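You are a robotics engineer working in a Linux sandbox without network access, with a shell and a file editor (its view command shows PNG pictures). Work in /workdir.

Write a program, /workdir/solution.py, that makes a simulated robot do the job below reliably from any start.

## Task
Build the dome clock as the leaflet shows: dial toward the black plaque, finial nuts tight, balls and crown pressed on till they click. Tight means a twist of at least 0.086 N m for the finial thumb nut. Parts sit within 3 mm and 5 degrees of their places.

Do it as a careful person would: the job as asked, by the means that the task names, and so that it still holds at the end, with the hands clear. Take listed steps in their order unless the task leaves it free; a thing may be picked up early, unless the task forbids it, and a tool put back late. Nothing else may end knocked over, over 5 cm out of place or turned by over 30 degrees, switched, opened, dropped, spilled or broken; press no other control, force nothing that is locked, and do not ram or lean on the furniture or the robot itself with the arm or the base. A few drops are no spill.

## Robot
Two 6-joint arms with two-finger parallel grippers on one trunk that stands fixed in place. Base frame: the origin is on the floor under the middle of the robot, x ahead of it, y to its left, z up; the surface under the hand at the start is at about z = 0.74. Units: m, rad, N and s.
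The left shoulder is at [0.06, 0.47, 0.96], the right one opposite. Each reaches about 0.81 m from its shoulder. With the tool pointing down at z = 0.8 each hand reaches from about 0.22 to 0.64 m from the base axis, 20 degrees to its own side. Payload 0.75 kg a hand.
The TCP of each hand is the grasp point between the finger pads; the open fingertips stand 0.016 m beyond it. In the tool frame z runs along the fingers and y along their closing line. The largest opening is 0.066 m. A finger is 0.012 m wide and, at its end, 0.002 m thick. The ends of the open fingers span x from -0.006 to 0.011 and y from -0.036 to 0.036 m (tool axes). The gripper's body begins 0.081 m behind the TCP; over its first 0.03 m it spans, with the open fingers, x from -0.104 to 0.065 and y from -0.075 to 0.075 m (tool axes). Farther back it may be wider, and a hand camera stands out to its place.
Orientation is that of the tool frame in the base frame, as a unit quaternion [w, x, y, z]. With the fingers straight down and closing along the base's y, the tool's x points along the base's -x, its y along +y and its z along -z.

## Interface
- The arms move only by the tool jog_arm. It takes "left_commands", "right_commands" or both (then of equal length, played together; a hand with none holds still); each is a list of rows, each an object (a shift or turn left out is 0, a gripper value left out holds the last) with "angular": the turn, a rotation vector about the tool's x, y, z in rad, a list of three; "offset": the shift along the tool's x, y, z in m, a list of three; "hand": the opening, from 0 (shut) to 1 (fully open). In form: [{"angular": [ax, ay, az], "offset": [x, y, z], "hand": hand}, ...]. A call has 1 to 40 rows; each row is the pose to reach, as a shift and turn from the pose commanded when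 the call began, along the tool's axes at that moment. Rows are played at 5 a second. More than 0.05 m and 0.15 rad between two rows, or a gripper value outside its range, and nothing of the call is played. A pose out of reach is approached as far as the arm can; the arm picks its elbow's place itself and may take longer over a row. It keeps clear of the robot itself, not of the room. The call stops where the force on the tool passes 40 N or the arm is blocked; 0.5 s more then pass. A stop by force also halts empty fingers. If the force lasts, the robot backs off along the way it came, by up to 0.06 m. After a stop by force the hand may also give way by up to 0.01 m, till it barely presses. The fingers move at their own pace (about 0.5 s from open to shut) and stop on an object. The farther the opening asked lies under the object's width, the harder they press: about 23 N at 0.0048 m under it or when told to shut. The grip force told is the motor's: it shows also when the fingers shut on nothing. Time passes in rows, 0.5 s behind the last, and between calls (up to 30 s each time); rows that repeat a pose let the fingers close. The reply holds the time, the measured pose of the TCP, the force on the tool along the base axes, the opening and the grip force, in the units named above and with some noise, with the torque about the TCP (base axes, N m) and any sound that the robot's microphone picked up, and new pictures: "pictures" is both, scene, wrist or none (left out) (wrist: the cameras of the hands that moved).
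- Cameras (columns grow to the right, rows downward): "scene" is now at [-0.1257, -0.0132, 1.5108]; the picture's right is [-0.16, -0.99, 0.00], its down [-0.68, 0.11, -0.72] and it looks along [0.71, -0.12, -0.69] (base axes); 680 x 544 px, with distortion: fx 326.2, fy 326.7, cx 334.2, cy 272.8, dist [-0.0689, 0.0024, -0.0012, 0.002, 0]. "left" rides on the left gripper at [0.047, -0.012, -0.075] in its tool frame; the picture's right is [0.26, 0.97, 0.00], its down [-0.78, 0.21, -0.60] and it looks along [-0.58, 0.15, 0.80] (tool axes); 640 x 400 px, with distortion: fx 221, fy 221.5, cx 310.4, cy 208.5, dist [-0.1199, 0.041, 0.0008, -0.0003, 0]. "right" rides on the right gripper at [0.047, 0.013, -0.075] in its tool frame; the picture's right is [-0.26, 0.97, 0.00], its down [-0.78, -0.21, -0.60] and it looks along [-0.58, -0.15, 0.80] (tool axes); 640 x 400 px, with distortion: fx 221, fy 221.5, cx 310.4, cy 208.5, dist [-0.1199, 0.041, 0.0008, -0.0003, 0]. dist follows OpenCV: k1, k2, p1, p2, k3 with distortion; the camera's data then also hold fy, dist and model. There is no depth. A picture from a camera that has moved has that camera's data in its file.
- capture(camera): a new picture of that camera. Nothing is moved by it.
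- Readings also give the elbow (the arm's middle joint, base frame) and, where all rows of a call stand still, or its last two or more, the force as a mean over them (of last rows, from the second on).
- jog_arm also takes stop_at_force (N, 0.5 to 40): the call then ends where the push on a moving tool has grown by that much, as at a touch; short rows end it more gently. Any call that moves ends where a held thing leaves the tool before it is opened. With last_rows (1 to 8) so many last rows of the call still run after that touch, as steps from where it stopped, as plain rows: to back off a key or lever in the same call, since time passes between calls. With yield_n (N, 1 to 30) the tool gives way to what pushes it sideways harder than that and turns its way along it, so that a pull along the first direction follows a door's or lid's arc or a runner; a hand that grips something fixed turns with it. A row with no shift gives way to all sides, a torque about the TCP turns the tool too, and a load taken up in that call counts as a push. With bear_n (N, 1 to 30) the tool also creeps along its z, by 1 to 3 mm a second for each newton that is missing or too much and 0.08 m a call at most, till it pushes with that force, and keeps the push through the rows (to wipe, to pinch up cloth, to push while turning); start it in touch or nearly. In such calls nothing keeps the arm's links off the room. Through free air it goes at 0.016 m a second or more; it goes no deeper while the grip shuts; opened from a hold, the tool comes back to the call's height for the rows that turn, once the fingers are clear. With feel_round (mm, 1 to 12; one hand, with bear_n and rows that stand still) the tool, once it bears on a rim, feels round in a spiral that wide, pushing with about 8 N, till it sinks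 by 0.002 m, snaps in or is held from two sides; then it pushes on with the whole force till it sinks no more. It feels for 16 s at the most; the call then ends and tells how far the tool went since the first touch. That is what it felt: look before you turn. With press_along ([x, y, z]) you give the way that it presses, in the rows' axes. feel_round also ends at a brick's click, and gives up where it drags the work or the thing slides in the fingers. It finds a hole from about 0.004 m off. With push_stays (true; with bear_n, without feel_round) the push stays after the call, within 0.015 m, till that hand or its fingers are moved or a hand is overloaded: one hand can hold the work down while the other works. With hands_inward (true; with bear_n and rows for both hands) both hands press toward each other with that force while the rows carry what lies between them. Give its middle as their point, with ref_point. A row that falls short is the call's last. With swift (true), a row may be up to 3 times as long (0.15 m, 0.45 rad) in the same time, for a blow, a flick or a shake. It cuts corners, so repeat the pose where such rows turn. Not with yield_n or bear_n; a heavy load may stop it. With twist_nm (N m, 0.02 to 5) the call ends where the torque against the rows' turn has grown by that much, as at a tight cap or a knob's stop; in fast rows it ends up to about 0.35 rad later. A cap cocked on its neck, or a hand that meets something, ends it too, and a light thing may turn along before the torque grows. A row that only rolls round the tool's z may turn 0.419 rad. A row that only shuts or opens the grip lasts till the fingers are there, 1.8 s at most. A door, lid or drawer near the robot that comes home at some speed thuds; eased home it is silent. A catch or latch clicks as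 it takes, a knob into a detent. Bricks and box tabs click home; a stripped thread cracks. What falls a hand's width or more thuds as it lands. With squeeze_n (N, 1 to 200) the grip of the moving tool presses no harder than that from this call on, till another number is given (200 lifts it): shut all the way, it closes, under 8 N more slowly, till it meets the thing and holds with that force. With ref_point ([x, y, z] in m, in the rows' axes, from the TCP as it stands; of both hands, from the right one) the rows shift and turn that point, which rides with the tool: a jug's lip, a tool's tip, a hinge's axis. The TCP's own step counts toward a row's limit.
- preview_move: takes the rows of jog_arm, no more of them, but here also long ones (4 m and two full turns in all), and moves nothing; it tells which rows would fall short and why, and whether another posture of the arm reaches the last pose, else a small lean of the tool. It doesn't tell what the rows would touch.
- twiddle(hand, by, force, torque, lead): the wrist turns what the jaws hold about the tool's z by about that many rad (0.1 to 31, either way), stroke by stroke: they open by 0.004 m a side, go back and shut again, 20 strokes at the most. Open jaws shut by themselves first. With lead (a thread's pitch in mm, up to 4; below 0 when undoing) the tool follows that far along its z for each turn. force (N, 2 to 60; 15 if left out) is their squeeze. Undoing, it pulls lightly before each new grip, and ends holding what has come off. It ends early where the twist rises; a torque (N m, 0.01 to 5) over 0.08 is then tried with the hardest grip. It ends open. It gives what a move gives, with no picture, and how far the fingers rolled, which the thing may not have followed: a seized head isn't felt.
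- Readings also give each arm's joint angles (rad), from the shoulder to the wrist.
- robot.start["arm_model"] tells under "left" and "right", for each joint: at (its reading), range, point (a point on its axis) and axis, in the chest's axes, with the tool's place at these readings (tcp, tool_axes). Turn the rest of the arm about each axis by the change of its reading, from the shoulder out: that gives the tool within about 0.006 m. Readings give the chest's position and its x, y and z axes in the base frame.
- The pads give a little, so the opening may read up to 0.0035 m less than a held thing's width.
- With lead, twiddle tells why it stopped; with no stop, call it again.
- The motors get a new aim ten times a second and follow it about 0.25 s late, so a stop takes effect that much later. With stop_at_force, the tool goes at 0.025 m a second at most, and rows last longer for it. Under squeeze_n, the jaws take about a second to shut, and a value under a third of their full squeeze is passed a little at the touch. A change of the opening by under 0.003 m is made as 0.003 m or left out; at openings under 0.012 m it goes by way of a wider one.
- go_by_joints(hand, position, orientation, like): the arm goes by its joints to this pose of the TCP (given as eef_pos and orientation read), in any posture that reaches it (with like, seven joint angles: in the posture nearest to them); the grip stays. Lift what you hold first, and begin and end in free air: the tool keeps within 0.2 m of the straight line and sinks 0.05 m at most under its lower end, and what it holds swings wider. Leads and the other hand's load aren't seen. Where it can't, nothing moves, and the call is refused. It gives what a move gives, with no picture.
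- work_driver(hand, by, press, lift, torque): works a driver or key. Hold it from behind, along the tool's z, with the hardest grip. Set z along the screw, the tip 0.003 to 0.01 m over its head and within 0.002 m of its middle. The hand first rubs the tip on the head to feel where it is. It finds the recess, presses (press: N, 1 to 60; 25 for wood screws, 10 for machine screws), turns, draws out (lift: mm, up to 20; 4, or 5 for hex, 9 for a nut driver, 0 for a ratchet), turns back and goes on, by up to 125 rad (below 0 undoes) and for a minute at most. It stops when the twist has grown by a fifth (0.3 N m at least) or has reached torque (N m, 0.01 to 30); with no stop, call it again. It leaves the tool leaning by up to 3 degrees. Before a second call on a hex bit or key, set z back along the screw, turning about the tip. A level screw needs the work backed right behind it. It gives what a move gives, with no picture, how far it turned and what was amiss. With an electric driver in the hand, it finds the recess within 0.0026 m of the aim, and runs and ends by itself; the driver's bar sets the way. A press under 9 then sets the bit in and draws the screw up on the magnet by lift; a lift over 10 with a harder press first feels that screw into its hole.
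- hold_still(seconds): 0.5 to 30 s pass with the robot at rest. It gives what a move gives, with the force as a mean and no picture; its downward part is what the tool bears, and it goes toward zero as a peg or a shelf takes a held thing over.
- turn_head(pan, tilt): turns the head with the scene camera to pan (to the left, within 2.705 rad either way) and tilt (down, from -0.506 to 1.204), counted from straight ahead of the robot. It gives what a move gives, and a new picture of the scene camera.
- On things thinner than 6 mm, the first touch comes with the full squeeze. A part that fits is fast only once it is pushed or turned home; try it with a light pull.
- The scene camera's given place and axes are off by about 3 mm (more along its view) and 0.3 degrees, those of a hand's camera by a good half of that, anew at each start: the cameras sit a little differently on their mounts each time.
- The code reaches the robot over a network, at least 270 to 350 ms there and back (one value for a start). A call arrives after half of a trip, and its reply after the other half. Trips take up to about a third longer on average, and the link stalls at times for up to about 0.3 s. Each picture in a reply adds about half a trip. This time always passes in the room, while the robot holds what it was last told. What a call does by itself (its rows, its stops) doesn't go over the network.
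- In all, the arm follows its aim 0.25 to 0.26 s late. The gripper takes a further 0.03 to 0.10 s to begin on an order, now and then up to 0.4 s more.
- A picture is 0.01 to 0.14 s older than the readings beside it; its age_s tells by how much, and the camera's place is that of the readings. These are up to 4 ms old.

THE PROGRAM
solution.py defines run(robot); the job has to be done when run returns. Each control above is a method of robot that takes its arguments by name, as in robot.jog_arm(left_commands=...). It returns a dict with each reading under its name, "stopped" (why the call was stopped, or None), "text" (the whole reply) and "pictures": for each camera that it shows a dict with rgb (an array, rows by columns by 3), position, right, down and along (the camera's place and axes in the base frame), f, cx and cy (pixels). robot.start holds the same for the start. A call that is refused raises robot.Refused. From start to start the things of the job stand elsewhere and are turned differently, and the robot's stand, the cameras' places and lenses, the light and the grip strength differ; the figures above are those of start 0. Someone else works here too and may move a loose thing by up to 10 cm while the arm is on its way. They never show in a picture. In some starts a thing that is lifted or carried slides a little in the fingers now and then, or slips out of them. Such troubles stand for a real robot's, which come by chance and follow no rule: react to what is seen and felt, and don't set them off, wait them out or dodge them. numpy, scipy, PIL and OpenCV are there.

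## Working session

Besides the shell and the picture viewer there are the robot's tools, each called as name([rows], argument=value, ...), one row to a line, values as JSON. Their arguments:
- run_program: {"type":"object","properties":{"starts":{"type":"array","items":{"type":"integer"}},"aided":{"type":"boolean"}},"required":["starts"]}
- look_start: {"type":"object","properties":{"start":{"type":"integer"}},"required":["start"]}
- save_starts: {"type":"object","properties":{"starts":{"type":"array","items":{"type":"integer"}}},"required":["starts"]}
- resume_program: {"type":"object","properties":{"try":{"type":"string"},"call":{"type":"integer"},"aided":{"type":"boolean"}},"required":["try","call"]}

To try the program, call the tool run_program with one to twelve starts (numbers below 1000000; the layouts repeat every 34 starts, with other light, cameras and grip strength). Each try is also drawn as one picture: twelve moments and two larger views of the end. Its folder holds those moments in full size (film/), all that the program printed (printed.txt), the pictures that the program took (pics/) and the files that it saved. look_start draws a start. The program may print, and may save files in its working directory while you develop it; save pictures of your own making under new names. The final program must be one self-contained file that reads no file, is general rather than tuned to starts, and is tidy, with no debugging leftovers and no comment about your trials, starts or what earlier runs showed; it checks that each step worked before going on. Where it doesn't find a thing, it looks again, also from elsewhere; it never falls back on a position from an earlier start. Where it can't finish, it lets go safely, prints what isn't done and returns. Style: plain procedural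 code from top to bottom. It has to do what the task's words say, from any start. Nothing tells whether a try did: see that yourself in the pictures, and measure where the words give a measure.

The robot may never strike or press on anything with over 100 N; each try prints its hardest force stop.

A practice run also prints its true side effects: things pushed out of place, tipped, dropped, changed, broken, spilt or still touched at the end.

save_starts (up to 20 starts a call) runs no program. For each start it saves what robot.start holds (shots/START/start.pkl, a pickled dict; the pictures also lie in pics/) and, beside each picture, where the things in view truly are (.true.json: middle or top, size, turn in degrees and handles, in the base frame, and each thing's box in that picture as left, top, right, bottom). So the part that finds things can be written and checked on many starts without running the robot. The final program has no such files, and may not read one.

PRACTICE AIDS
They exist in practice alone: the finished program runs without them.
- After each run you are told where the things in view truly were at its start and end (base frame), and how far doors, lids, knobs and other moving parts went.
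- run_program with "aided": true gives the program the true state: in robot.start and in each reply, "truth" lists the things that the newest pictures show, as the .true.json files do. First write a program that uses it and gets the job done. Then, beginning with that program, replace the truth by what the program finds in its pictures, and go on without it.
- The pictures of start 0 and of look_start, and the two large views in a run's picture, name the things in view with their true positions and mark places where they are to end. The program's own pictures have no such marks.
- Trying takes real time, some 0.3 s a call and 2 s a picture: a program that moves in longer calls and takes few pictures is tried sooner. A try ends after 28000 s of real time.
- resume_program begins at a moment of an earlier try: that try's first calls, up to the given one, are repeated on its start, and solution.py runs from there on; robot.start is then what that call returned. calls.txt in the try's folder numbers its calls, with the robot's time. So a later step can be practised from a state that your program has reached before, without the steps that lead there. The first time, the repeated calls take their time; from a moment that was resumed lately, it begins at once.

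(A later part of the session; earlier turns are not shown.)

```bash
cd /workdir; cat src/c_parts.py src/d_vision.py
```

```text
# ---------------------------------------------------------------- the parts (origin: the middle of the underside)

ROD = 49.0
ROD_TOP = 113.0
DECK = 27.7
SOCKET_TOP = 39.5
PIN_CIRCLE = 25.0


def finger_pieces(side):
    tip = [[x, side * y, 16] for x in (0, 9.5) for y in (-0.5, 2.5)]
    root = [[x, side * y, z] for x, z in ((-22, -56), (15, -42)) for y in (6, 27)]
    bulge = [[x, side * y, z] for x, z in ((16, -38), (28, -47), (28, -57), (22, -62), (-20, -62)) for y in (6.5, 27.5)]
    return [MM * np.array(tip + root, float), MM * np.array(bulge, float),
            box_piece((-14, 19), (side * 7, side * 27), (-82, -58))]


def pendulum_pieces():
    pieces = [turned_piece([(3.6, 0), (3.6, 14)], sides=12), turned_piece([(8, 14), (8, 19), (3.2, 22.5)], sides=16),
              turned_piece([(3.1, 22), (3.1, 46)], sides=12), turned_piece([(5.5, 46), (5.5, 64)], sides=16)]
    arm = [box_piece((0, PIN_CIRCLE), (-3.3, 3.3), (14.3, 17.3)), turned_piece([(6, 14), (6, 17.3)], (PIN_CIRCLE, 0), 16),
           turned_piece([(1.9, 17), (1.9, 24)], (PIN_CIRCLE, 0), 8)]
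    return pieces + [piece @ rot_z((45 + 90 * k) * DEG).T for k in range(4) for piece in arm]


def pair_of_pins(radius, low, high, spacing):
    return [turned_piece([(radius, low), (radius, high)], (side * spacing, 0), 12) for side in (-1, 1)]


def skin_of(pieces):
    """Points all over the pieces' faces, closer together on small pieces."""
    clouds = []
    for cloud in pieces:
        spacing = np.clip(np.ptp(cloud, axis=0).min() / 8, 0.002, 0.007)
        spacing = max(spacing, np.sort(np.ptp(cloud, axis=0))[1] / 30)
        points = []
        for triangle in cloud[ConvexHull(cloud).simplices]:
            count = int(np.linalg.norm(triangle - np.roll(triangle, 1, 0), axis=1).max() / spacing) + 1
            a, b = np.triu_indices(count + 1)
            points.append(np.c_[a, b - a, count - b] / count @ triangle)
        points = np.vstack(points)
        clouds.append(points[np.unique(np.round(points / spacing), axis=0, return_index=True)[1]])
    return np.vstack(clouds)


def kind_of(features, hidden=(), turns=0):
    """A kind of thing: the bodies whose edges show (with their colour), further solid pieces, and its symmetry."""
    pieces = [piece for body, _ in features for piece in body] + list(hidden)
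    return {"features": [(body_of(*body), stuff) for body, stuff in features], "solid": body_of(*pieces),
            "skin": skin_of(pieces), "hull": block_of(np.vstack(pieces)), "turns": turns}


DISC = [turned_piece([(77, 0), (77, 12.5), (72, 19.5)], sides=64), turned_piece([(62, 19), (62, 25), (60, DECK)], sides=64)]
PLAQUE = box_piece((-19.5, 19.5), (-78.7, -74), (2, 13))
DIAL = turned_piece([(31, 14), (31, 18.4)], sides=48) @ rot_x(90 * DEG).T + [0, 0, 35.5 * MM]
KINDS = {
    "base": kind_of([(DISC, "brass"), (pair_of_pins(2, ROD_TOP - 14, ROD_TOP, ROD), "pale")],
                    [PLAQUE, turned_piece([(8.7, DECK), (8.7, SOCKET_TOP)])] + pair_of_pins(2, DECK, ROD_TOP, ROD), turns=1),
    "pendulum": kind_of([(pendulum_pieces(), "brass")], turns=4),
    "ball": kind_of([([turned_piece([(10.3 * np.cos(a), 8.4 + 10.3 * np.sin(a)) for a in np.linspace(-0.95, 1.45, 12)])],
                      "brass")]),
    "pillar": kind_of([([turned_piece([(6.7, 0), (6.7, 70)]), turned_piece([(8.5, 0), (8.5, 4.5)]),
                         turned_piece([(8.5, 65.5), (8.5, 70)])], "brass")]),
    "platform": kind_of([([box_piece((-58, 58), (-14.3, 14.3), (0, 3))], "brass"), (pair_of_pins(2.5, 3, 13, 14), "pale")],
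                        turns=2),
    "nut": kind_of([([turned_piece([(8, 0), (8, 13.5), (4, 16.3)]),
                      turned_piece([(4, 16.3), (5.2, 19.3), (5.2, 20.6), (1, 28)], sides=16)], "brass")]),
    "movement": kind_of([([box_piece((-24, 24), (-14, 14), (0, 60.5)), DIAL, turned_piece([(7.2, 60), (7.2, 72)])], "brass")],
                        turns=1),
    "crown": kind_of([([turned_piece([(2.5, 0), (2.5, 9)], sides=12), turned_piece([(5.6, 8.6), (5.6, 9.6), (3.8, 11.4)], sides=16),
                        turned_piece([(3.8, 11.4), (8.4, 15.3), (8.4, 24.7), (2.3, 26.8)]),
                        turned_piece([(2.3, 26.8), (2.9, 30.5), (0.4, 34)], sides=12)], "brass")]),
    "dome": kind_of([([turned_piece([(12, 209), (12, 220), (10, 222)]), turned_piece([(6.5, 201), (6.5, 209)]),
                       turned_piece([(14, 198), (14, 199.5), (7, 203)])], "brass")],
                    [turned_piece([(67, 0)] + [(67 * np.cos(a), 132 + 67 * np.sin(a)) for a in np.linspace(0, 1.4, 7)])]),
    "board": kind_of([([box_piece((-115, 115), (-85, 85), (0, 8))], "wood")],
                     [box_piece((x - 4, x + 4), (33, 82), (8, 20)) for x in (-85, -15)]
                     + [turned_piece([(2, 8), (2, 15)], (x, -60), 8) for x in (-85, -28, 28)]
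                     + [turned_piece([(11, 8), (11, 22)], (59, 33), 12)], turns=1),
    "block": kind_of([([box_piece((-25, 25), (-25, 25), (0, 18.6))], "wood")], turns=4),
}
FINGER = {side: body_of(*finger_pieces(side)) for side in (-1, 1)}
PALM = [block_of(box_piece((-34, 30), (-76, 76), (-112, -81))), block_of(box_piece((0, 66), (-38, 38), (-125, -69))),
        block_of(box_piece((-105, 0), (-45, 45), (-165, -81))), block_of(box_piece((-45, 45), (-55, 55), (-230, -110)))]
FINGER_BLOCKS = {side: [block_of(piece) for piece in finger_pieces(side)] for side in (-1, 1)}


def outer_body(kind):
    return KINDS[kind]["features"][0][0]

# ---------------------------------------------------------------- pictures

COLOUR_GAIN = {camera: np.ones(3, np.float32) for camera in ERRORS}


def view_of(reply, camera):
    """A picture with its camera's data and the colour maps that the fits work on."""
    picture = reply["pictures"][camera]
    u, _, vt = np.linalg.svd(np.array([picture["right"], picture["down"], picture["along"]], float).T)
    view = {"camera": camera, "read": pose_of(picture["position"], u @ vt), "dist": np.array(picture["dist"], float),
            "focal": np.array([picture["f"], picture["fy"]]), "centre": np.array([picture["cx"], picture["cy"]])}
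    rgb = picture["rgb"].astype(np.float32)
    view["covered"] = np.zeros(rgb.shape[:2], np.uint8)
    if camera != "scene":
        view["joints"] = read_joints(reply, camera)
        view["read"] = pose_of(reply[camera + "_eef_pos"], u @ vt @ MOUNT[camera][:3, :3].T)
        view["opening"] = reply[camera + "_gripper_width"]
    locate(view)
    add_colour_maps(view, rgb)
    return view


def camera_pose(view):
    camera = view["camera"]
    if camera == "scene":
        return twisted(view["read"], ERRORS["scene"])
    return true_pose(camera, view["joints"], view["read"]) @ twisted(MOUNT[camera], ERRORS[camera][11:])


def locate(view):
    """Sets the view's camera pose, and what the fingers hide, by the present calibration."""
    view["pose"] = camera_pose(view)
    if view["camera"] != "scene":
        view["tool"] = true_pose(view["camera"], view["joints"], view["read"])
        fingers = np.zeros_like(view["covered"])
        for side in (-1, 1):
            paint(view, FINGER[side], view["tool"] @ pose_of([0, side * view["opening"] / 2, 0]), fingers)
        view["covered"] = cv2.dilate(fingers, np.ones((7, 7), np.uint8))


def add_colour_maps(view, rgb):
    """Balances the colours on the green table top, then tells brass, wood and table apart."""
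    soft = cv2.GaussianBlur(rgb, (0, 0), 0.7)
    red, green, blue = soft[::4, ::4].transpose(2, 0, 1)
    felt = (green > 1.1 * red) & (green > 1.03 * blue) & (blue > 0.6 * green) & (green > 35)
    if felt.mean() > 0.08:
        gain = np.array([0.8, 1.0, 0.79]) / np.median(soft[::4, ::4][felt] / green[felt][:, None], axis=0)
        COLOUR_GAIN[view["camera"]] = np.clip(gain, 0.8, 1.25).astype(np.float32)
    red, green, blue = (soft * COLOUR_GAIN[view["camera"]]).transpose(2, 0, 1)
    top = np.maximum(red, green)
    blueness = (blue + 3) / (top + 3)
    view["rgb"] = rgb * COLOUR_GAIN[view["camera"]]
    view["table"] = ((green > 1.1 * red) & (blueness > 0.62) & (blueness < 0.95)).astype(np.float32)
    view["wood"] = ((red > 1.18 * green) & (blueness > 0.42) & (blueness < 0.68) & (red > 45)).astype(np.float32)
    span = int(np.clip(0.017 * view["focal"][0] / (view["pose"][2, 3] - TABLE), 6, 40))
    woody = cv2.dilate((cv2.blur(view["wood"], (span, span)) > 0.85).astype(np.uint8), np.ones((2 * span + 3,) * 2, np.uint8))
    deep = np.clip((0.50 - blueness) / 0.1, 0, 1) * (top > 22)
    glint = (green > 150) & (red < 1.2 * green) & (red > green) & (green - blue > 50)
    warm = np.clip((red / (green + 1) - 0.96) / 0.1, 0, 1) * (blueness < 0.7) * (top > 35) * (woody == 0)
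    view["brass"] = np.maximum(np.maximum(deep, warm), glint).astype(np.float32)


def pixels_of(view, points):
    """Where points of the base frame fall in the picture."""
    local = carry(inverse(view["pose"]), points)
    depth = np.maximum(local[..., 2], 0.3 * np.hypot(local[..., 0], local[..., 1]) + 1e-6)
    x, y = local[..., 0] / depth, local[..., 1] / depth
    k1, k2, p1, p2, k3 = view["dist"]
    r2 = x * x + y * y
    capped = np.minimum(r2, 3.5)
    scale = 1 + capped * (k1 + capped * (k2 + capped * k3))
    return view["centre"] + view["focal"] * np.stack([x * scale + 2 * p1 * x * y + p2 * (r2 + 2 * x * x),
                                                      y * scale + p1 * (r2 + 2 * y * y) + 2 * p2 * x * y], -1)


def rays_of(view, pixels):
    """The directions in the base frame that pixels look along."""
    seen = (np.asarray(pixels, float) - view["centre"]) / view["focal"]
    k1, k2, p1, p2, k3 = view["dist"]
    x, y = seen[..., 0], seen[..., 1]
    for _ in range(12):
        r2 = x * x + y * y
        scale = 1 + r2 * (k1 + r2 * (k2 + r2 * k3))
        x, y = ((seen[..., 0] - 2 * p1 * x * y - p2 * (r2 + 2 * x * x)) / scale,
                (seen[..., 1] - p1 * (r2 + 2 * y * y) - 2 * p2 * x * y) / scale)
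    return unit(np.stack([x, y, np.ones_like(x)], -1) @ view["pose"][:3, :3].T)


def points_at_height(view, pixels, height):
    rays, eye = rays_of(view, pixels), view["pose"][:3, 3]
    return eye + rays * ((height - eye[2]) / np.minimum(rays[..., 2], -0.02))[..., None]


def paint(view, body, pose, canvas, origin=(0, 0), zoom=1):
    """Fills the body's silhouette into the canvas, whose top left pixel is the picture's pixel 'origin'."""
    ends, _, owner = sight_planes(body, carry(inverse(pose), view["pose"][:3, 3]))
    share = np.linspace(0, 1, 2 if body["radius"] < 0.04 else 6)[:, None]
    points = ends[:, None, 0] * (1 - share) + ends[:, None, 1] * share
    pixels = np.clip((pixels_of(view, carry(pose, points)) - origin + 0.5) * zoom - 0.5, -4000, 4000)
    for number in np.unique(owner):
        ring = pixels[owner == number].reshape(-1, 2)
        offsets = ring - ring.mean(0)
        ring = ring[np.argsort(np.arctan2(offsets[:, 1], offsets[:, 0]))]
        cv2.fillPoly(canvas, [np.round(ring * 16).astype(np.int32)], 1, shift=4)
    return canvas


def sample(image, pixels):
    pixels = np.asarray(pixels, np.float32)
    return cv2.remap(image, pixels[..., 0], pixels[..., 1], cv2.INTER_LINEAR, borderMode=cv2.BORDER_REPLICATE)


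def in_picture(view, pixels, border=3):
    return ((pixels >= border) & (pixels <= np.array(view["covered"].shape[::-1]) - 1 - border)).all(-1)


def in_sight(view, pixels, border=3):
    rows, columns = view["covered"].shape
    x, y = np.round(pixels[..., 0]).astype(int), np.round(pixels[..., 1]).astype(int)
    return in_picture(view, pixels, border) & (view["covered"][np.clip(y, 0, rows - 1), np.clip(x, 0, columns - 1)] == 0)


# ---------------------------------------------------------------- fitting a body to the edges in a picture


def edge_offsets(view, pixels, normals, stuff, reach):
    """How far out along the normals the picture's edge lies (pixels), and where one was found at all."""
    steps = np.arange(-reach - 3, reach + 3.01, 0.5)
    line = pixels[:, None] + normals[:, None] * steps[:, None]
    rgb = sample(view["rgb"], line)
    red, green, blue = rgb[..., 0], rgb[..., 1], rgb[..., 2]
    if stuff in ("brass", "wood"):
        share = ndimage.uniform_filter1d(sample(view[stuff], line), 3, axis=1)
        jump = share[:, 2:-10] - share[:, 10:-2]
        level = 0.22 * red - blue if stuff == "brass" else red - green
        fall = level[:, :-2] - level[:, 2:]
        if stuff == "brass":
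            fall = np.where(green[:, :-2] + red[:, :-2] > 1.5 * (green[:, 2:] + red[:, 2:]), np.abs(fall), fall)
        fall = fall[:, 4:-4]
        score = (jump > 0.45) * fall[:, 1:-1] / (fall.max(1, keepdims=True).clip(4, None))
        least = 3.0
    else:
        change = rgb[:, :-2] - rgb[:, 2:]
        fall = {"any": np.linalg.norm(change, axis=2) / 1.5, "dark": -change.mean(2), "pale": change[..., 2]}[stuff][:, 4:-4]
        score = np.sqrt(np.clip(fall[:, 1:-1] / fall.max(1, keepdims=True).clip(3, None), 0, 1))
        least = 3.5 if stuff == "any" else 2.0
    peak = (fall[:, 1:-1] >= fall[:, :-2]) & (fall[:, 1:-1] >= fall[:, 2:]) & (fall[:, 1:-1] > least)
    score = peak * np.minimum(score, 0.7) * (1 - 0.6 * np.abs(steps[6:-6]) / reach)
    best, rows = score.argmax(1), np.arange(len(pixels))
    before, here, after = fall[rows, best], fall[rows, best + 1], fall[rows, best + 2]
    offsets = steps[6:-6][best] + 0.25 * (after - before) / np.maximum(2 * here - before - after, 1e-3)
    found = (score[rows, best] > 0.1) & in_sight(view, pixels + normals * np.clip(offsets, -reach, reach)[:, None])
    return np.where(found, offsets, 0.0), found


def edge_terms(view, body, pose, stuff, reach):
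    """Misfits along the outline (pixels), their slopes by a twist of the pose, and the count of points in sight."""
    eye = carry(inverse(pose), view["pose"][:3, 3])
    pixel = 1 / view["focal"][0]
    size = body["radius"] / max(norm(body["middle"] - eye), 0.02) / pixel
    points, along, outward = outline(body, eye, np.clip(size / 25, 1.0, 3.0) * pixel, 1.2 * pixel)
    points, along, outward = carry(pose, points), along @ pose[:3, :3].T, outward @ pose[:3, :3].T
    pixels = pixels_of(view, points)
    seen = in_sight(view, pixels)
    if not seen.any():
        return np.zeros(0), np.zeros((0, 6)), 0, np.zeros((0, 2))
    points, along, outward, pixels = points[seen], along[seen], outward[seen], pixels[seen]
    slope = (pixels_of(view, points[:, None] + 1e-5 * np.eye(3)) - pixels[:, None]) / 1e-5
    tangent = unit(np.einsum("nk,nkj->nj", along, slope))
    normals = np.c_[tangent[:, 1], -tangent[:, 0]]
    normals *= np.sign((normals * np.einsum("nk,nkj->nj", outward, slope)).sum(1))[:, None]
    offsets, found = edge_offsets(view, pixels, normals, stuff, reach)
    push = np.einsum("nkj,nj->nk", slope, normals)
    slopes = np.c_[push, np.cross(points - pose[:3, 3], push)]
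    return offsets[found], slopes[found], len(points), (pixels + normals * offsets[:, None])[found]


def edge_weights(misfits, reach):
    """Weights that discount stray edges; neighbouring points share their errors, hence the wide spread."""
    return 1 / (1 + (misfits / max(0.6, reach / 4)) ** 2) ** 2 / max(0.7, reach / 3) ** 2


def fit(view, features, pose, spread, reaches=(6, 4, 3, 2, 2)):
    """The pose that suits the picture's edges best, starting from one that is good to 'spread' (or that covariance).

    Also tells the share of the visible outline that lies on edges, the count of such points, and the
    information and pull that the edges alone put on a twist of the pose. Blur and gloss make outlines
    look a little fatter or thinner, so that is fitted along as a seventh unknown.
    """
    first, prior = pose, np.zeros((7, 7))
    prior[:6, :6] = np.diag(1 / np.maximum(spread, 1e-6) ** 2) if np.ndim(spread) == 1 else np.linalg.inv(spread)
    prior[6, 6] = 1 / 0.35 ** 2
    for reach in reaches:
        terms = [edge_terms(view, body, pose, stuff, reach) for body, stuff in features]
        misfits, slopes = np.concatenate([t[0] for t in terms]), np.vstack([t[1] for t in terms])
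        slopes = np.c_[slopes, np.ones(len(slopes))]
        step, drift = np.zeros(7), np.r_[twist_between(first, pose), 0]
        for soften in (2, 1, 1):
            weighted = slopes.T * edge_weights(misfits - slopes @ step, reach * soften) * min(1, 120 / max(len(misfits), 1))
            step = np.linalg.solve(weighted @ slopes + prior, weighted @ misfits - prior @ drift)
        pose = twisted(pose, step[:6])
    good = int((np.abs(misfits - slopes @ step) < 1.0).sum())
    whole, pull = weighted @ slopes, weighted @ (misfits - slopes[:, :6] @ step[:6])
    by_swell = whole[:6, 6] / (whole[6, 6] + prior[6, 6])
    return {"pose": pose, "share": good / max(sum(t[2] for t in terms), 1), "count": good,
            "information": whole[:6, :6] - np.outer(by_swell, whole[6, :6]), "pull": pull[:6] - by_swell * pull[6]}


def match(view, body, stuff, pose, within):
    """Shifts the body level by up to 'within' (m) to where its silhouette best covers the stuff: score and pose."""
    middle = carry(pose, body["middle"])
    centre = pixels_of(view, middle)
    scale = np.linalg.norm(pixels_of(view, middle + 1e-3 * np.eye(3)) - centre, axis=1).max() / 1e-3
    if not in_picture(view, centre, -0.4 * body["radius"] * scale):
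        return -1.0, pose
    zoom = min(1.0, 24 / (body["radius"] * scale))
    half, slack = int(1.5 * body["radius"] * scale * zoom) + 4, int(within * scale * zoom) + 1
    origin = centre - half / zoom + 0.5 / zoom - 0.5
    inner = paint(view, body, pose, np.zeros((2 * half, 2 * half), np.uint8), origin, zoom)
    width = 2 * int(np.clip(0.25 * body["radius"] * scale * zoom, 2, 6)) + 1
    ring = cv2.dilate(inner, cv2.getStructuringElement(cv2.MORPH_ELLIPSE, (width, width))) - inner
    steps = (np.arange(2 * (half + slack)) - slack + 0.5) / zoom - 0.5
    pixels = origin + np.stack(np.meshgrid(steps, steps), -1)
    visible = in_sight(view, pixels, 0).astype(np.float32)
    shown = sample(view[stuff], pixels) * visible
    hit, area, spill, rim = [cv2.matchTemplate(image, shape.astype(np.float32), cv2.TM_CCORR)
                             for shape in (inner, ring) for image in (shown, visible)]
    score = hit / np.maximum(area, 0.55 * inner.sum() + 1) - spill / np.maximum(rim, 0.3 * ring.sum() + 1)
    row, column = np.unravel_index(score.argmax(), score.shape)
    moved = points_at_height(view, centre + (np.array([column, row]) - slack) / zoom, middle[2])
    return float(score.max()), shifted(pose, moved - middle)
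```

```bash
cd /workdir; cat src/e_world.py src/f_motion.py
```

```text
# ---------------------------------------------------------------- what is where, and the calibration

# Things by name. Each is "loose" on the table, "built" onto a host, "watched" (built, and measured anew), or in a hand.
THINGS = {}
STAYS = []  # each time a thing rested somewhere: its pose, the guess before, and its sightings
DOUBT = {"errors": None}
VIEW_NOISE = np.diag([0.00025] * 3 + [0.001] * 3) ** 2


def kind_named(name):
    return name.split()[0]


def doubt_of(shift, turn=0.002, tilt=0.002, height=0.0003):
    return np.array([shift, shift, height, tilt, tilt, turn])


def put(name, pose, spread):
    """Notes that a thing has come to rest at about this pose."""
    stay = {"pose": pose, "guess": pose, "prior": np.diag(1 / np.square(spread)), "sightings": []}
    STAYS.append(stay)
    thing = THINGS.setdefault(name, {"name": name, "kind": kind_named(name)})
    thing.update(stay=stay, where="loose", features=KINDS[thing["kind"]]["features"])
    return thing


def place_of(thing):
    if thing["where"] in HANDS:
        return tool_now(thing["where"]) @ thing["in_hand"]
    if thing["where"] == "built":
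        return place_of(THINGS[thing["host"]]) @ thing["mount"]
    return thing["stay"]["pose"]


def fasten(thing, host, pose):
    thing.update(where="built", host=host, mount=inverse(place_of(THINGS[host])) @ pose)


def riders(name):
    return [thing for thing in THINGS.values() if thing["where"] == "built" and thing["host"] == name]


def watch(name, spread):
    """Starts to measure the base, or a part on it with what that carries, anew."""
    thing = put(name, place_of(THINGS[name]), spread)
    if name != "base":
        pieces = [carry(rider["mount"], piece) for rider in riders(name) for piece in outer_body(rider["kind"])["corners"]]
        body = body_of(*outer_body(thing["kind"])["corners"], *pieces)
        thing.update(where="watched", features=[(body, "any")] + thing["features"][1:])
    return thing


def error_slopes(view, point):
    """How a pose at this point, fixed to the view's camera, moves with each of the calibration's unknowns."""
    camera, eye = view["camera"], camera_pose(view)[:3, 3]

    def turns(axes, origins):
        return np.c_[np.cross(axes, point - origins), axes]

    def shifts(axes):
        return np.c_[axes, np.zeros((3, 3))]

    if camera == "scene":
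        rows, first = [shifts(np.eye(3)), turns(np.eye(3), eye)], 2 * len(ARM_SPREAD)
    else:
        tool, origins, axes = links(camera, view["joints"] + ERRORS[camera][:6])
        rows = [turns(axes, origins), shifts(np.eye(3)), turns(np.eye(3)[:2], SHOULDER[camera]),
                shifts(tool[:3, :3].T), turns(tool[:3, :3].T, eye)]
        first = HANDS.index(camera) * len(ARM_SPREAD)
    rows = np.vstack(rows)
    slopes = np.zeros((6, 2 * len(ARM_SPREAD) + 6))
    slopes[:, first:first + len(rows)] = rows.T
    return slopes


def add_sighting(thing, view, found):
    soften = np.linalg.inv(np.eye(6) + found["information"] @ VIEW_NOISE * (9 if view["camera"] == "scene" else 1))
    sighting = {key: view.get(key) for key in ("camera", "joints", "read")}
    sighting.update(relative=inverse(view["pose"]) @ found["pose"], information=soften @ found["information"],
                    pull=soften @ found["pull"])
    thing["stay"]["sightings"].append(sighting)


def stay_terms(stay):
    """The normal equations of a stay's sightings; the unknowns are a twist of its pose, then the calibration."""
    count = 6 + 2 * len(ARM_SPREAD) + 6
    normal, pull = np.zeros((count, count)), np.zeros(count)
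    normal[:6, :6], pull[:6] = stay["prior"], stay["prior"] @ twist_between(stay["pose"], stay["guess"])
    for sighting in stay["sightings"]:
        seen = camera_pose(sighting) @ sighting["relative"]
        off = twist_between(seen, stay["pose"])
        slopes = np.c_[np.eye(6), -error_slopes(sighting, seen[:3, 3])]
        strain = sighting["pull"] - sighting["information"] @ off
        weight = 1.0
        if sighting.get("tried"):
            weight = 1 / (1 + strain @ np.linalg.solve(sighting["information"] + np.diag([1e4] * 3 + [10] * 3), strain) / 30)
        sighting["tried"] = True
        normal += weight * slopes.T @ sighting["information"] @ slopes
        pull += weight * slopes.T @ strain
    return normal, pull


def calibrate(rounds=2):
    """Fits the arms' and cameras' errors and all resting poses to all sightings so far."""
    spread = np.concatenate(list(ERROR_SPREAD.values()))
    current = [thing["stay"] for thing in THINGS.values()]
    STAYS[:] = [stay for stay in STAYS if len(stay["sightings"]) > 1 or any(stay is other for other in current)]
    for _ in range(rounds):
        errors = np.concatenate(list(ERRORS.values()))
        normal, pull = np.diag(1 / spread ** 2), -errors / spread ** 2
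        for stay in STAYS:
            own, own_pull = stay_terms(stay)
            stay["doubt"] = np.linalg.inv(own[:6, :6])
            stay["follows"], stay["step"] = -stay["doubt"] @ own[:6, 6:], stay["doubt"] @ own_pull[:6]
            normal += own[6:, 6:] + own[6:, :6] @ stay["follows"]
            pull += own_pull[6:] - own[6:, :6] @ stay["step"]
        DOUBT["errors"] = np.linalg.inv(normal)
        step = DOUBT["errors"] @ pull
        for name, part in zip(ERRORS, np.split(errors + step, [len(ARM_SPREAD), 2 * len(ARM_SPREAD)])):
            ERRORS[name] = part
        for stay in STAYS:
            stay["pose"] = twisted(stay["pose"], stay["step"] + stay["follows"] @ step)


def doubt_in_view(thing, view):
    """The covariance of the thing's pose as this view's camera would see it."""
    stay = thing["stay"]
    if "doubt" not in stay:
        calibrate(1)
    slopes = stay["follows"] - error_slopes(view, stay["pose"][:3, 3])
    return stay["doubt"] + slopes @ DOUBT["errors"] @ slopes.T + 4 * VIEW_NOISE


def without_others(view, name=None):
    """The view with the other brass things counted as covered; for a part on the base, only what the hands hold."""
    others, watched = np.zeros_like(view["covered"]), name in THINGS and THINGS[name]["where"] == "watched"
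    for thing in THINGS.values():
        if thing["name"] != name and thing["kind"] not in ("board", "block") and (thing["where"] in HANDS or not watched):
            body, pose = outer_body(thing["kind"]), place_of(thing)
            if thing["where"] == view["camera"]:
                pose = view["tool"] @ thing["in_hand"]
            middle = carry(inverse(view["pose"]) @ pose, body["middle"])
            if middle[2] > 0.3 * norm(middle):
                paint(view, body, pose, others)
    return dict(view, covered=view["covered"] | cv2.dilate(others, np.ones((5, 5), np.uint8)))


def pixel_doubt(view, point, covariance):
    """How many pixels a point with this covariance may be off."""
    slope = (pixels_of(view, point + 1e-4 * np.eye(3)) - pixels_of(view, point)) / 1e-4
    return float(np.sqrt(np.linalg.eigvalsh(slope.T @ covariance @ slope)[-1]))


def measure(thing, view):
    """Fits a resting thing in the view, by its silhouette first where its place is in doubt. None if it doesn't show well."""
    pose, (body, stuff) = thing["stay"]["pose"], thing["features"][0]
    middle = carry(inverse(view["pose"]) @ pose, body["middle"])
    if middle[2] < 0.45 * norm(middle):
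        return None
    covariance, view = doubt_in_view(thing, view), without_others(view, thing["name"])
    doubt = pixel_doubt(view, pose[:3, 3], covariance[:3, :3])
    if doubt > 1.5 and stuff != "any":
        score, pose = match(view, body, stuff, pose, 3 * np.sqrt(np.trace(covariance[:3, :3])))
        if score < 0.45:
            return None
    size = body["radius"] / norm(middle) * view["focal"][0]
    reaches = [reach for reach in (12, 8, 5, 3) if reach < max(3.5, min(size / 3.5, 3 * doubt + 3))]
    found = fit(view, thing["features"], pose, covariance, reaches + [2, 2])
    return found if found["share"] > (0.6 if stuff == "any" else 0.45) and found["count"] >= 12 else None


def notice(view, names=None):
    """Adds a sighting for each resting thing that shows where it is expected, the large ones first."""
    seen = []
    locate(view)
    for thing in sorted(THINGS.values(), key=lambda thing: -outer_body(thing["kind"])["radius"]):
        if thing["where"] in ("loose", "watched") and (names is None or thing["name"] in names):
            found = measure(thing, view)
            if found:
                add_sighting(thing, view, found)
                seen.append(thing["name"])
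                if len(seen) == 1 and norm(twist_between(thing["stay"]["pose"], found["pose"])[:3]) > 0.002:
                    calibrate()
                    locate(view)
    calibrate()
    locate(view)
    return seen


def votes(views, points, stuff="brass"):
    """For each point, how many of the views show the stuff there, and how many show the point at all."""
    shown = seen = 0
    for view in views:
        pixels = pixels_of(view, points)
        sight = in_sight(view, pixels)
        shown, seen = shown + sample(view[stuff], pixels) * sight, seen + sight
    return shown, seen


def gone(thing, view):
    """True if the view has a clear sight of the thing's place, and hardly any of it is there."""
    body, stuff = thing["features"][0]
    points = carry(place_of(thing), np.vstack([(corners + corners.mean(0)) / 2 for corners in body["corners"]]))
    shown, seen = votes([without_others(view, thing["name"])], points[None], stuff)
    return seen.mean() > 0.8 and shown.sum() < 0.15 * seen.sum()


# ---------------------------------------------------------------- moving the soft arms

NOW = {"robot": None, "reply": None, "heard": ""}
WIDEST = 0.066
TOUCH = 3.5
STIFFNESS = np.array([100.0, 300.0, 280.0, 100.0, 90.0, 10.0])
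# For each arm: the commanded pose, what is added to the joints' lead, where each joint stands in its friction
# band (-1 to 1), the point of the tool that is to be placed exactly, and the push that is read in free air.
ARMS = {hand: {"aim": None, "trim": np.zeros(6), "way": np.zeros(6), "point": np.zeros(3), "idle": 0.0} for hand in HANDS}


def order(control, **arguments):
    reply = NOW["reply"] = getattr(NOW["robot"], control)(**arguments)
    NOW["heard"] += str(reply.get("heard") or "")
    for thing in filter(None, map(held_by, HANDS)):
        if abs(width_now(thing["where"]) - thing["width"]) > 0.0045:
            ARMS[thing["where"]]["aim"] = read_pose(reply, thing["where"])
            del THINGS[thing["name"]]
            raise RuntimeError("the %s slipped from the fingers" % thing["kind"])
    return reply


def tool_now(hand):
    return true_pose(hand, read_joints(NOW["reply"], hand), read_pose(NOW["reply"], hand))


def joints_now(hand):
    q = read_joints(NOW["reply"], hand)
    fine = true_joints(hand, tool_now(hand), q)
    return q if fine is None or np.abs(fine - q).max() > 0.02 else fine


def width_now(hand):
    return NOW["reply"][hand + "_gripper_width"]


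def held_by(hand):
    return next((thing for thing in THINGS.values() if thing["where"] == hand), None)


def bands(hand, q):
    """The joints sag and stick: the middle and half width of the lead that the command has over them."""
    tool, origins, _ = links(hand, q)
    elbow, out = [norm((point - SHOULDER[hand])[:2]) for point in (origins[2], carry(tool, [0, 0, -0.1]))]
    middle = np.array([0, 0.0035 - 0.05 * out, 0.03 * (elbow - out), 0, 0, 0]) + ARMS[hand]["trim"]
    return middle, np.array([0.005, 0.002 + 0.5 * np.clip(-middle[1], 0, 0.05), 0.0065, 0.0015, 0.0015, 0.004])


def command_for(hand, q):
    middle, half = bands(hand, q)
    return q + middle + half * ARMS[hand]["way"]


def play(hand, aims, opening=None, **options):
    """Sends poses to command as rows, with more between them where they lie far apart."""
    arm, rows = ARMS[hand], []
    for aim in aims:
        last = rows[-1] if rows else arm["aim"]
        twist = twist_between(last, aim)
        count = int(max(norm(twist[:3]) / 0.045, norm(twist[3:]) / 0.14)) + 1
        rows += [between(last, aim, k / count) for k in range(1, count + 1)]
    while rows:
        steps = [inverse(arm["aim"]) @ row for row in rows[:40]]
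        count = next((k for k, step in enumerate(steps) if norm(vector_of(step[:3, :3])) > 2.5), len(steps))
        commands = [{"offset": step[:3, 3].tolist(), "angular": vector_of(step[:3, :3]).tolist()} for step in steps[:count]]
        if opening is not None:
            commands[0]["hand"] = float(np.clip(opening / WIDEST, 0, 1))
        more = options if count == len(rows) else dict(options, pictures="none")
        reply = order("jog_arm", **{hand + "_commands": commands, "pictures": "none", **more})
        arm["aim"], rows = rows[count - 1], rows[count:]
        if reply["stopped"] or "commanded pose is now" in reply["text"]:
            arm["aim"] = read_pose(reply, hand)
            return False
    return True


def set_opening(hand, opening, **options):
    play(hand, [ARMS[hand]["aim"]] * 2, opening, **options)


def picture(hand):
    play(hand, [ARMS[hand]["aim"]], pictures="wrist")
    return view_of(NOW["reply"], hand)


def miss(hand, goal):
    """How far the tool's chosen point is from where the goal has it."""
    return carry(goal, ARMS[hand]["point"]) - carry(tool_now(hand), ARMS[hand]["point"])


def steadied(hand, goal):
    """The tool's pose and joints now, with a slight wobble of the wrist from the goal's orientation left out."""
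    pose, q = tool_now(hand), joints_now(hand)
    if norm(twist_between(pose, goal)[3:]) < 0.012:
        calm = shifted(goal, -miss(hand, goal))
        calm_q = true_joints(hand, calm, q)
        if calm_q is not None:
            return calm, calm_q
    return pose, q


def slide(hand, goal, pace=0.02, learn=True, **options):
    """One straight move to the goal; what it falls short by is added to later moves."""
    arm, aims = ARMS[hand], []
    start, first = steadied(hand, goal)
    twist, q = twist_between(start, goal), first
    count = int(max(norm(twist[:3]) / pace, norm(twist[3:]) / (4 * pace))) + 1
    for k in range(1, count + 1):
        before, q = q, true_joints(hand, between(start, goal, k / count), q)
        if q is None:
            raise RuntimeError("a straight move leaves the reach of the %s arm" % hand)
        rate = (q - before) * count
        arm["way"] = arm["way"] + (np.sign(rate) - arm["way"]) * np.interp(np.abs(rate), [0.0005, 0.0015, 0.008], [0, 0.7, 1])
        command = command_for(hand, q)
        aims.append(tool_at(hand, command))
    done = play(hand, aims + aims[-1:], **options)
    if done and learn:
        q = steadied(hand, goal)[1]
        middle, half = bands(hand, q)
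        moved = (q - first) * np.sign(rate) > 0.0025
        arm["way"] = np.where(moved, np.sign(rate), np.clip((command - q - middle) / half, -1, 1))
        arm["trim"] = np.clip(arm["trim"] + 0.8 * np.clip(command - command_for(hand, q), -0.02, 0.02), -0.08, 0.08)
        arm["idle"] = NOW["reply"][hand + "_wrist_force"][2]
    return done


def push_now(hand):
    return NOW["reply"][hand + "_wrist_force"][2] - ARMS[hand]["idle"]


def nudge(hand, shift):
    """Lets the wrist, which sticks least, shift the tool's chosen point in all later moves."""
    tool, origins, axes = links(hand, joints_now(hand))
    lever = carry(tool, ARMS[hand]["point"]) - origins[3]
    slopes = np.r_[np.cross(axes[3:], lever).T[:2], [0.1 * axes[3:] @ UP]]
    ARMS[hand]["trim"][3:] += np.linalg.solve(slopes.T @ slopes + 0.02 ** 2 * np.eye(3), slopes.T @ np.r_[shift[:2], 0])


def sink(hand, goal):
    """A step down on which no big joint turns back. False if the tool then bears on something."""
    q = true_joints(hand, goal, joints_now(hand))
    if q is None:
        raise RuntimeError("the %s arm can't go down there" % hand)
    ARMS[hand]["way"][1] = 1.0
    aim = tool_at(hand, command_for(hand, q))
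    count = int(norm(aim[:3, 3] - ARMS[hand]["aim"][:3, 3]) / 0.006) + 1
    done = play(hand, [between(ARMS[hand]["aim"], aim, k / count) for k in range(1, count + 1)] + [aim])
    return done and push_now(hand) < TOUCH


def align(hand, goal, tolerance, tries=5):
    """Sinks to the goal in free air, then lets the wrist take up the sideways error."""
    for attempt in range(tries):
        if attempt:
            nudge(hand, 0.8 * np.clip(miss(hand, goal), -0.004, 0.004))
        sink(hand, goal)
        if norm(miss(hand, goal)[:2]) < tolerance:
            return True
    return False


def rest(hand, shift=(0, 0), down=0.3, **options):
    """Commands the big joints to stick where they are, and the wrist to shift the tool's chosen point."""
    arm = ARMS[hand]
    arm["trim"][3:], arm["way"] = 0, np.array([0, down, 0, 0, 0, 0])
    nudge(hand, shift)
    return play(hand, [tool_at(hand, command_for(hand, joints_now(hand)))] * 2, **options)


def roll(hand, angle, step=0.4, **options):
    """Turns the tool about its own z. False if that was stopped."""
    count = int(abs(angle) / step) + 1
    rows = [{"angular": [0.0, 0.0, angle * k / count]} for k in range(1, count + 1)]
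    reply = order("jog_arm", **{hand + "_commands": rows}, pictures="none", **options)
    ARMS[hand]["aim"] = read_pose(reply, hand) if reply["stopped"] else spun(ARMS[hand]["aim"], angle)
    return not reply["stopped"]


def press(hand, goal, force, **options):
    """Holds the tool's chosen point over the goal's, at the height it has, and pushes straight down with the force."""
    arm = ARMS[hand]
    q = true_joints(hand, shifted(goal, -miss(hand, goal)[2] * UP), joints_now(hand))
    if q is None:
        raise RuntimeError("the %s arm can't press there" % hand)
    tool, origins, axes = links(hand, q)
    arm["way"] = np.array([0, 1.0, 0, 0, 0, 0])
    torque = np.cross(axes, carry(tool, arm["point"]) - origins) @ (-force * UP)
    return play(hand, [tool_at(hand, command_for(hand, q) + torque / STIFFNESS)] * 3, **options)


def swing(hand, q, splits=2):
    """Goes by the joints to these angles, by halves where the whole way curves too much to be accepted."""
    arm, here = ARMS[hand], joints_now(hand)
    arm.update(trim=np.zeros(6), way=np.sign(q - here))
    aim = tool_at(hand, command_for(hand, q))
    x, y, z, w = Rotation.from_matrix(aim[:3, :3]).as_quat().tolist()
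    try:
        reply = order("go_by_joints", hand=hand, position=aim[:3, 3].tolist(), orientation=[w, x, y, z],
                      like=np.insert(q, 2, 0.0).tolist())
    except NOW["robot"].Refused:
        return splits > 0 and swing(hand, (here + q) / 2, splits - 1) and swing(hand, q, splits - 1)
    arm["aim"] = read_pose(reply, hand) if reply["stopped"] else aim
    return not reply["stopped"]
```

```bash
cd /workdir; cat src/g_planning.py src/h_grips.py
```

```text
# ---------------------------------------------------------------- clearance, postures and ways

# Points on the leaflet and on the table, how far inside its edges those lie, the pixels of the head's picture that
# show the table, and points kept free for the base.
ROOM = {"leaflet": np.zeros((0, 3)), "table": None, "inside": None, "shown": None, "reserved": np.zeros((0, 3))}
PARKED = np.array([0.1, -0.75, 2.0, 0.0, 1.75, 0.0])
FLIP = pose_of(rot=np.diag([-1.0, 1.0, -1.0]))


def own_body_points():
    a, z = np.meshgrid(np.arange(0, 6.28, 0.15), np.arange(0.83, 1.03, 0.02))
    radius = np.where(z < 0.92, 0.115, 0.075)
    column = np.c_[(radius * np.cos(a)).ravel(), (radius * np.sin(a)).ravel(), z.ravel()]
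    x, y = np.meshgrid(np.arange(0.02, 0.161, 0.02), np.arange(-0.7, 0.7, 0.02))
    plate = np.c_[x.ravel(), y.ravel(), np.full(x.size, 0.845)]
    return np.vstack([plate, plate[x.ravel() > 0.15] - 0.03 * UP, plate[x.ravel() > 0.15] - 0.06 * UP]
                     + [column + SHOULDER[hand] * [1, 1, 0] for hand in HANDS])


OWN_BODY = own_body_points()


def obstacles(but=(), extra=()):
    """Points on everything that stands about, but for the named things."""
    clouds = [carry(place_of(thing), KINDS[thing["kind"]]["skin"]) for thing in THINGS.values()
              if thing["name"] not in but and thing["where"] not in HANDS]
    return np.vstack(clouds + [ROOM["leaflet"], OWN_BODY] + list(extra))


def block_distance(block, points, limit):
    low, high = block["corners"].min(0) - limit, block["corners"].max(0) + limit
    points = points[((points > low) & (points < high)).all(1)]
    if len(points) == 0:
        return limit
    return min(limit, float((points @ block["planes"][:, :3].T + block["planes"][:, 3]).max(1).min()))


def clearance(hand, q, opening, cloud, load=None, limit=0.02):
    """The least room (m) that fingers, hand, forearm and a load (kind, pose in the hand) have at these joint angles.

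    The table counts as an obstacle for all but the fingertips and the load, which only must not enter it.
    """
    tool = true_tool(hand, q)
    middle = carry(tool, [0, 0, -0.06])
    near = cloud[np.abs(cloud - middle).max(1) < (0.36 if load else 0.2)]
    local = carry(inverse(tool), near)
    rooms = [limit]
    for block in PALM:
        rooms += [block_distance(block, local, limit + 0.002) - 0.002, carry(tool, block["corners"])[:, 2].min() - TABLE - 0.001]
    for side in (-1, 1):
        shift = np.array([0, side * opening / 2, 0])
        for block in FINGER_BLOCKS[side]:
            low = carry(tool, block["corners"] + shift)[:, 2].min() - TABLE
            rooms += [block_distance(block, local - shift, limit), limit if low > 0.0008 else low - 0.0008]
    if load:
        hull = KINDS[load[0]]["hull"]
        low = carry(tool @ load[1], hull["corners"])[:, 2].min() - TABLE
        rooms += [block_distance(hull, carry(inverse(load[1]), local), limit), low + 0.005]
    _, origins, _ = links(hand, q)
    elbow, wrist = origins[2], origins[3]
    tall = cloud[cloud[:, 2] > min(elbow[2], wrist[2]) - 0.08]
    if len(tall):
        share = np.clip((tall - elbow) @ (wrist - elbow) / FOREARM ** 2, 0, 1)
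        rooms.append(np.linalg.norm(tall - elbow - share[:, None] * (wrist - elbow), axis=1).min() - 0.05)
    return min(rooms)


def strain(q):
    """How awkward a posture is: near a stop, stretched out, or with a straight wrist (1 is a lot)."""
    if q is None or (q < JOINT_LOW + 0.1).any() or (q > JOINT_HIGH - 0.1).any() or q[2] < 0.5 or abs(q[3]) > 2.0:
        return np.inf
    return (max(0.0, 0.95 - q[2]) / 0.45) ** 2 + (max(0.0, 0.45 - abs(q[4])) / 0.25) ** 2 + 0.15 * q[3] ** 2 + 0.01 * q[5] ** 2


def joints_along(hand, poses, near=None):
    """Joint angles for the poses in turn, in one posture, or None where that can't be."""
    path = []
    for pose in poses:
        q = true_joints(hand, pose, path[-1] if path else near)
        if strain(q) == np.inf or (path and np.abs(q - path[-1]).max() > 0.9):
            return None
        path.append(q)
    return path


def way_room(hand, stops, opening, cloud, load, enough):
    """The least room along a way by the joints; close to its ends less is asked for."""
    least = np.inf
    ends = [true_tool(hand, stops[k])[:3, 3] for k in (0, -1)]
    for a, b in zip(stops, stops[1:]):
        count = int(np.abs((b - a) * [1, 1, 1, 0.4, 0.5, 0.3]).max() / 0.035) + 2
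        for q in np.linspace(a, b, count)[1:]:
            away = min(norm(true_tool(hand, q)[:3, 3] - end) for end in ends)
            wanted = min(0.03, 0.002 + 0.3 * away)
            least = min(least, clearance(hand, q, opening, cloud, load, 0.031) - wanted)
            if least < enough:
                return least
    return least


def ways_between(hand, here, goal):
    """Ways by the joints: the direct one, ways that keep the tool's lean over higher stops, and ways that lean the arm back."""
    yield [here, goal]
    ends = true_tool(hand, here), true_tool(hand, goal)
    for lift in (0.0, 0.05, 0.12):
        for share in (0.0, 0.2, 0.4):
            tops = [between(*ends, part) for part in (share, 1 - share)]
            tops = [shifted(top, (max(end[2, 3] for end in ends) + lift - top[2, 3]) * UP) for top in tops]
            stops = [true_joints(hand, top, near) for top, near in zip(tops, (here, goal))]
            if all(strain(q) < np.inf and np.abs(q - near).max() < 1.5 for q, near in zip(stops, (here, goal))):
                yield [here] + stops + [goal]
    for lean in (0.15, 0.3, 0.5, 0.8):
        for tuck in (0, -0.6, 0.6):
            up = lean * np.array([0, -1.0, tuck, 0, -min(tuck, 0), 0])
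            for stops in ([(here + goal) / 2 + up], [here + up, goal + up]):
                yield [here] + [np.clip(q, JOINT_LOW + [0.05, 0.05, 0.4, 0.05, 0.05, 0.05], JOINT_HIGH - 0.05) for q in stops] + [goal]


def travel(hand, goal):
    """Takes the arm to these joint angles by a way that keeps clear of things; the other arm gets out of the way."""
    other = HANDS[1 - HANDS.index(hand)]
    if goal is not PARKED and np.abs(joints_now(other) - PARKED).max() > 0.15:
        travel(other, PARKED)
    here, thing = joints_now(hand), held_by(hand)
    load, cloud, best = thing and (thing["kind"], thing["in_hand"]), obstacles(), (-np.inf, None)
    for stops in ways_between(hand, here, goal):
        room = way_room(hand, stops, width_now(hand), cloud, load, best[0])
        best = max(best, (room, stops), key=lambda way: way[0])
        if room >= 0:
            break
    if best[0] < -0.015:
        raise RuntimeError("the %s arm has no clear way" % hand)
    for q in best[1][1:]:
        if np.abs(q - joints_now(hand)).max() > 0.02 and not swing(hand, q):
            raise RuntimeError("the %s arm was stopped on its way" % hand)


# ---------------------------------------------------------------- choosing a grip

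SPOKES = 24
LIFT = 0.08
LEANS = np.array([-40, -30, -15, 0, 15, 30, 40, 50, 60])
# Where a thing is taken: the height of the pads on it, how far beyond the TCP that lies, its width there (mm),
# how far the tool may lean (degrees), and on which of the SPOKES headings in the thing's own frame.
GRIPS = {
    "base": (35, 10, 17.4, 30, range(SPOKES)),
    "pendulum": (55, 6, 10.7, 50, range(SPOKES)),
    "ball": (8.8, 10, 19.6, 50, range(SPOKES)),
    "pillar": (60, 6, 15.5, 50, range(SPOKES)),
    "platform": (1.5, 9, 27.4, 30, (0, 12)),
    "nut": (9.5, 10.5, 15, 50, range(SPOKES)),
    "movement": (44, 6, 47.5, 50, (6, 18)),
    "crown": (20, 10.2, 16, 50, range(SPOKES)),
    "dome": (214, 7, 23.5, 60, range(SPOKES)),
}
LENGTH = {"nut": 28.0, "crown": 34.0}


def upright(pose):
    return tilt_of(pose) < 0.2


def heading_of(pose):
    """Where a thing's axis points if it lies or leans, else where its own x points."""
    return yaw_of(pose) if upright(pose) else float(np.arctan2(pose[1, 2], pose[0, 2]))


def tool_rot(heading, lean):
    """With a lean above 0 the tool points along the heading, the camera beneath it."""
    return rot_z(heading) @ rot_y(-lean) @ FLIP[:3, :3]


def grips_on(kind, pose):
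    """The grips that could take the thing where it is; the fingers close level, across its axis or at need along it."""
    height, depth, width, steepest, spokes = GRIPS[kind]
    ways = [(spoke, height, width, 0.0) for spoke in (spokes if upright(pose) else (0, SPOKES // 2))]
    if kind in LENGTH and not upright(pose):
        ways += [(spoke, LENGTH[kind] / 2, LENGTH[kind], 2.0) for spoke in (SPOKES // 4, 3 * SPOKES // 4)]
    grips = []
    for lean in LEANS[np.abs(LEANS) <= steepest] * DEG:
        for spoke, height, width, cost in ways:
            rot = tool_rot(heading_of(pose) + spoke * 2 * np.pi / SPOKES, lean)
            pad = MM * np.array([4.7 + 1.5 * np.sin(lean), 0, depth + 2 * abs(np.sin(lean))])
            if kind == "nut" and upright(pose) and lean == 0:
                pad[0] = 1 * MM  # near the axis that the wrist rolls about
            tool = pose_of(carry(pose, height * MM * UP) - rot @ pad, rot)
            grips.append({"grip": inverse(pose) @ tool, "pad": pad, "width": width * MM, "cost": cost,
                          "opening": min(WIDEST, (width + 13) * MM)})
    return grips


def all_round(pose, count=SPOKES):
    """The pose turned about the vertical through its origin, in so many steps."""
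    return [twisted(pose, np.r_[0, 0, 0, 0, 0, k * 2 * np.pi / count]) for k in range(count)]


def station(hand, tool, rise):
    """A place of the tool that is reached from so far straight above, with the cost of its postures."""
    path = joints_along(hand, (shifted(tool, share * rise * UP) for share in (0, 0.15, 0.4, 0.7, 1)))
    cost = np.inf
    if path:
        cost = 0.5 * strain(path[0]) + 0.3 * strain(path[-1]) + 25 * bands(hand, path[0])[1][1] + 0.5 * tilt_of(tool @ FLIP) ** 2
    return {"hand": hand, "tool": tool, "rise": rise, "path": path, "cost": cost, "crowding": None}


def crowding(place, opening, cloud, own=None):
    """What it costs that things stand near the hand on its way down to a station."""
    if place["crowding"] is None:
        room = 1.0
        for q in place["path"]:
            room = min(room, clearance(place["hand"], q, opening, cloud, limit=0.012))
            if room < 0.001 or (own is not None and clearance(place["hand"], q, opening, own, limit=0.002) < 0.001):
                room = 0.0
                break
        place["room"] = room
        place["crowding"] = np.inf if room < 0.001 else 3 * (1 - room / 0.012) ** 3
    return place["crowding"]


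def plan_carry(thing, here, goals, drop, steepest=None):
    """The best way to take a thing from 'here' (None: it is in a hand already) and set it at one of the goals, or None.

    It is let down from 'drop' above the goal, the tool leaning by 'steepest' at most.
    """
    kind = thing["kind"]
    lowest = -np.cos(((GRIPS[kind][3] if steepest is None else steepest) + 4) * DEG)
    options, goals = [], np.array(goals)
    held = here is None and dict(thing["hold"], grip=inverse(thing["in_hand"]))
    for hand in [thing["where"]] if held else HANDS:
        sets = {}
        for grip in [held] if held else grips_on(kind, here):
            ends = [end for end in goals @ grip["grip"] if end[2, 2] < lowest]
            take = {"cost": 0.0, "crowding": 0.0} if held or not ends else station(hand, here @ grip["grip"], LIFT)
            for end in ends if take["cost"] < np.inf else ():
                key = np.floor(end[:3] * [100, 100, 100, 2000] + 0.37).tobytes()
                if key not in sets:
                    sets[key] = station(hand, end, drop)
                options.append((grip["cost"] + take["cost"] + 1.5 * sets[key]["cost"], take, sets[key], grip))
    cloud, own, best = obstacles([thing["name"]]), carry(place_of(thing) if held else here, KINDS[kind]["skin"]), {"cost": np.inf}
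    for cost, take, put_down, grip in sorted(options, key=lambda option: option[0]):
        if cost >= best["cost"]:
            break
        cost += crowding(take, grip["opening"], cloud, own)
        if cost < best["cost"]:
            cost += crowding(put_down, grip["opening"] - 0.004, cloud)
        if cost < best["cost"]:
            best = dict(grip, cost=cost, hand=put_down["hand"], take=take, set=put_down,
                        goal=put_down["tool"] @ inverse(grip["grip"]))
    return best if best["cost"] < np.inf else None


def resting(kind, spot, tilt=0.0, heading=0.0):
    """The pose of a thing that rests on the table with its axis so tilted, its middle over the spot."""
    rot, solid = rot_z(heading) @ rot_y(tilt), KINDS[kind]["solid"]
    middle = rot @ solid["middle"]
    return pose_of([spot[0] - middle[0], spot[1] - middle[1], TABLE - (np.vstack(solid["corners"]) @ rot[2]).min()], rot)


def free_spots(thing):
    """Places on the table with room for the thing and a hand, the handiest first."""
    cloud, spots = obstacles([thing["name"]], [ROOM["reserved"]]), ROOM["table"]
    footprint = np.linalg.norm(KINDS[thing["kind"]]["hull"]["corners"][:, :2], axis=1).max()
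    room = KDTree(cloud[:, :2]).query(spots)[0] - max(footprint, 0.017)
    tall = KDTree(cloud[cloud[:, 2] > TABLE + 0.05, :2]).query(spots)[0]
    reach = np.min([np.linalg.norm(spots - SHOULDER[hand][:2], axis=1) for hand in HANDS], axis=0)
    cost = (np.maximum(0.06 - room, 0) / 0.04) ** 2 + (np.maximum(0.14 - tall, 0) / 0.08) ** 2 + ((reach - 0.43) / 0.15) ** 2
    cost += 2 * np.linalg.norm(spots - place_of(thing)[:2, 3], axis=1) + 2 * np.abs(spots[:, 1])
    chosen = []
    for k in np.argsort(cost):
        if room[k] > 0.018 and ROOM["inside"][k] > footprint + 0.02 and all(norm(spots[k] - spot) > 0.07 for spot in chosen):
            chosen.append(spots[k])
    return chosen[:14]


def starting_pose(thing):
    return None if thing["where"] in HANDS else place_of(thing)


def plan_stop(thing, onward):
    """The best carry to a place on the table from where the thing is better to take: upright if that can be."""
    kind, here, lay = thing["kind"], starting_pose(thing), thing["stay"]["pose"]
    tilts = [0.0] * (kind != "crown") + [min(tilt_of(lay), 75 * DEG) if kind == "ball" else tilt_of(lay)] * (not upright(lay))
    for tilt in tilts:
        best = {"total": np.inf}
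        for number, spot in enumerate(free_spots(thing)):
            rests = [resting(kind, spot, tilt, k * 2 * np.pi / SPOKES) for k in range(SPOKES)]
            if best["total"] < 3 + 0.5 * number or not plan_carry(thing, here, rests, LIFT):
                continue
            for group in [rests] if tilt == 0 and not KINDS[kind]["turns"] else [[rest] for rest in rests[::2]]:
                if tilt and kind != "crown":
                    later = plan_carry(thing, group[0], all_round(resting(kind, spot)), LIFT)
                else:
                    later = onward(group[0])
                first = later and later["cost"] < best["total"] and plan_carry(thing, here, group, LIFT)
                if first and first["cost"] + later["cost"] + 0.1 * number < best["total"]:
                    best = dict(first, total=first["cost"] + later["cost"] + 0.1 * number)
        if best["total"] < np.inf:
            return best
    return None
```

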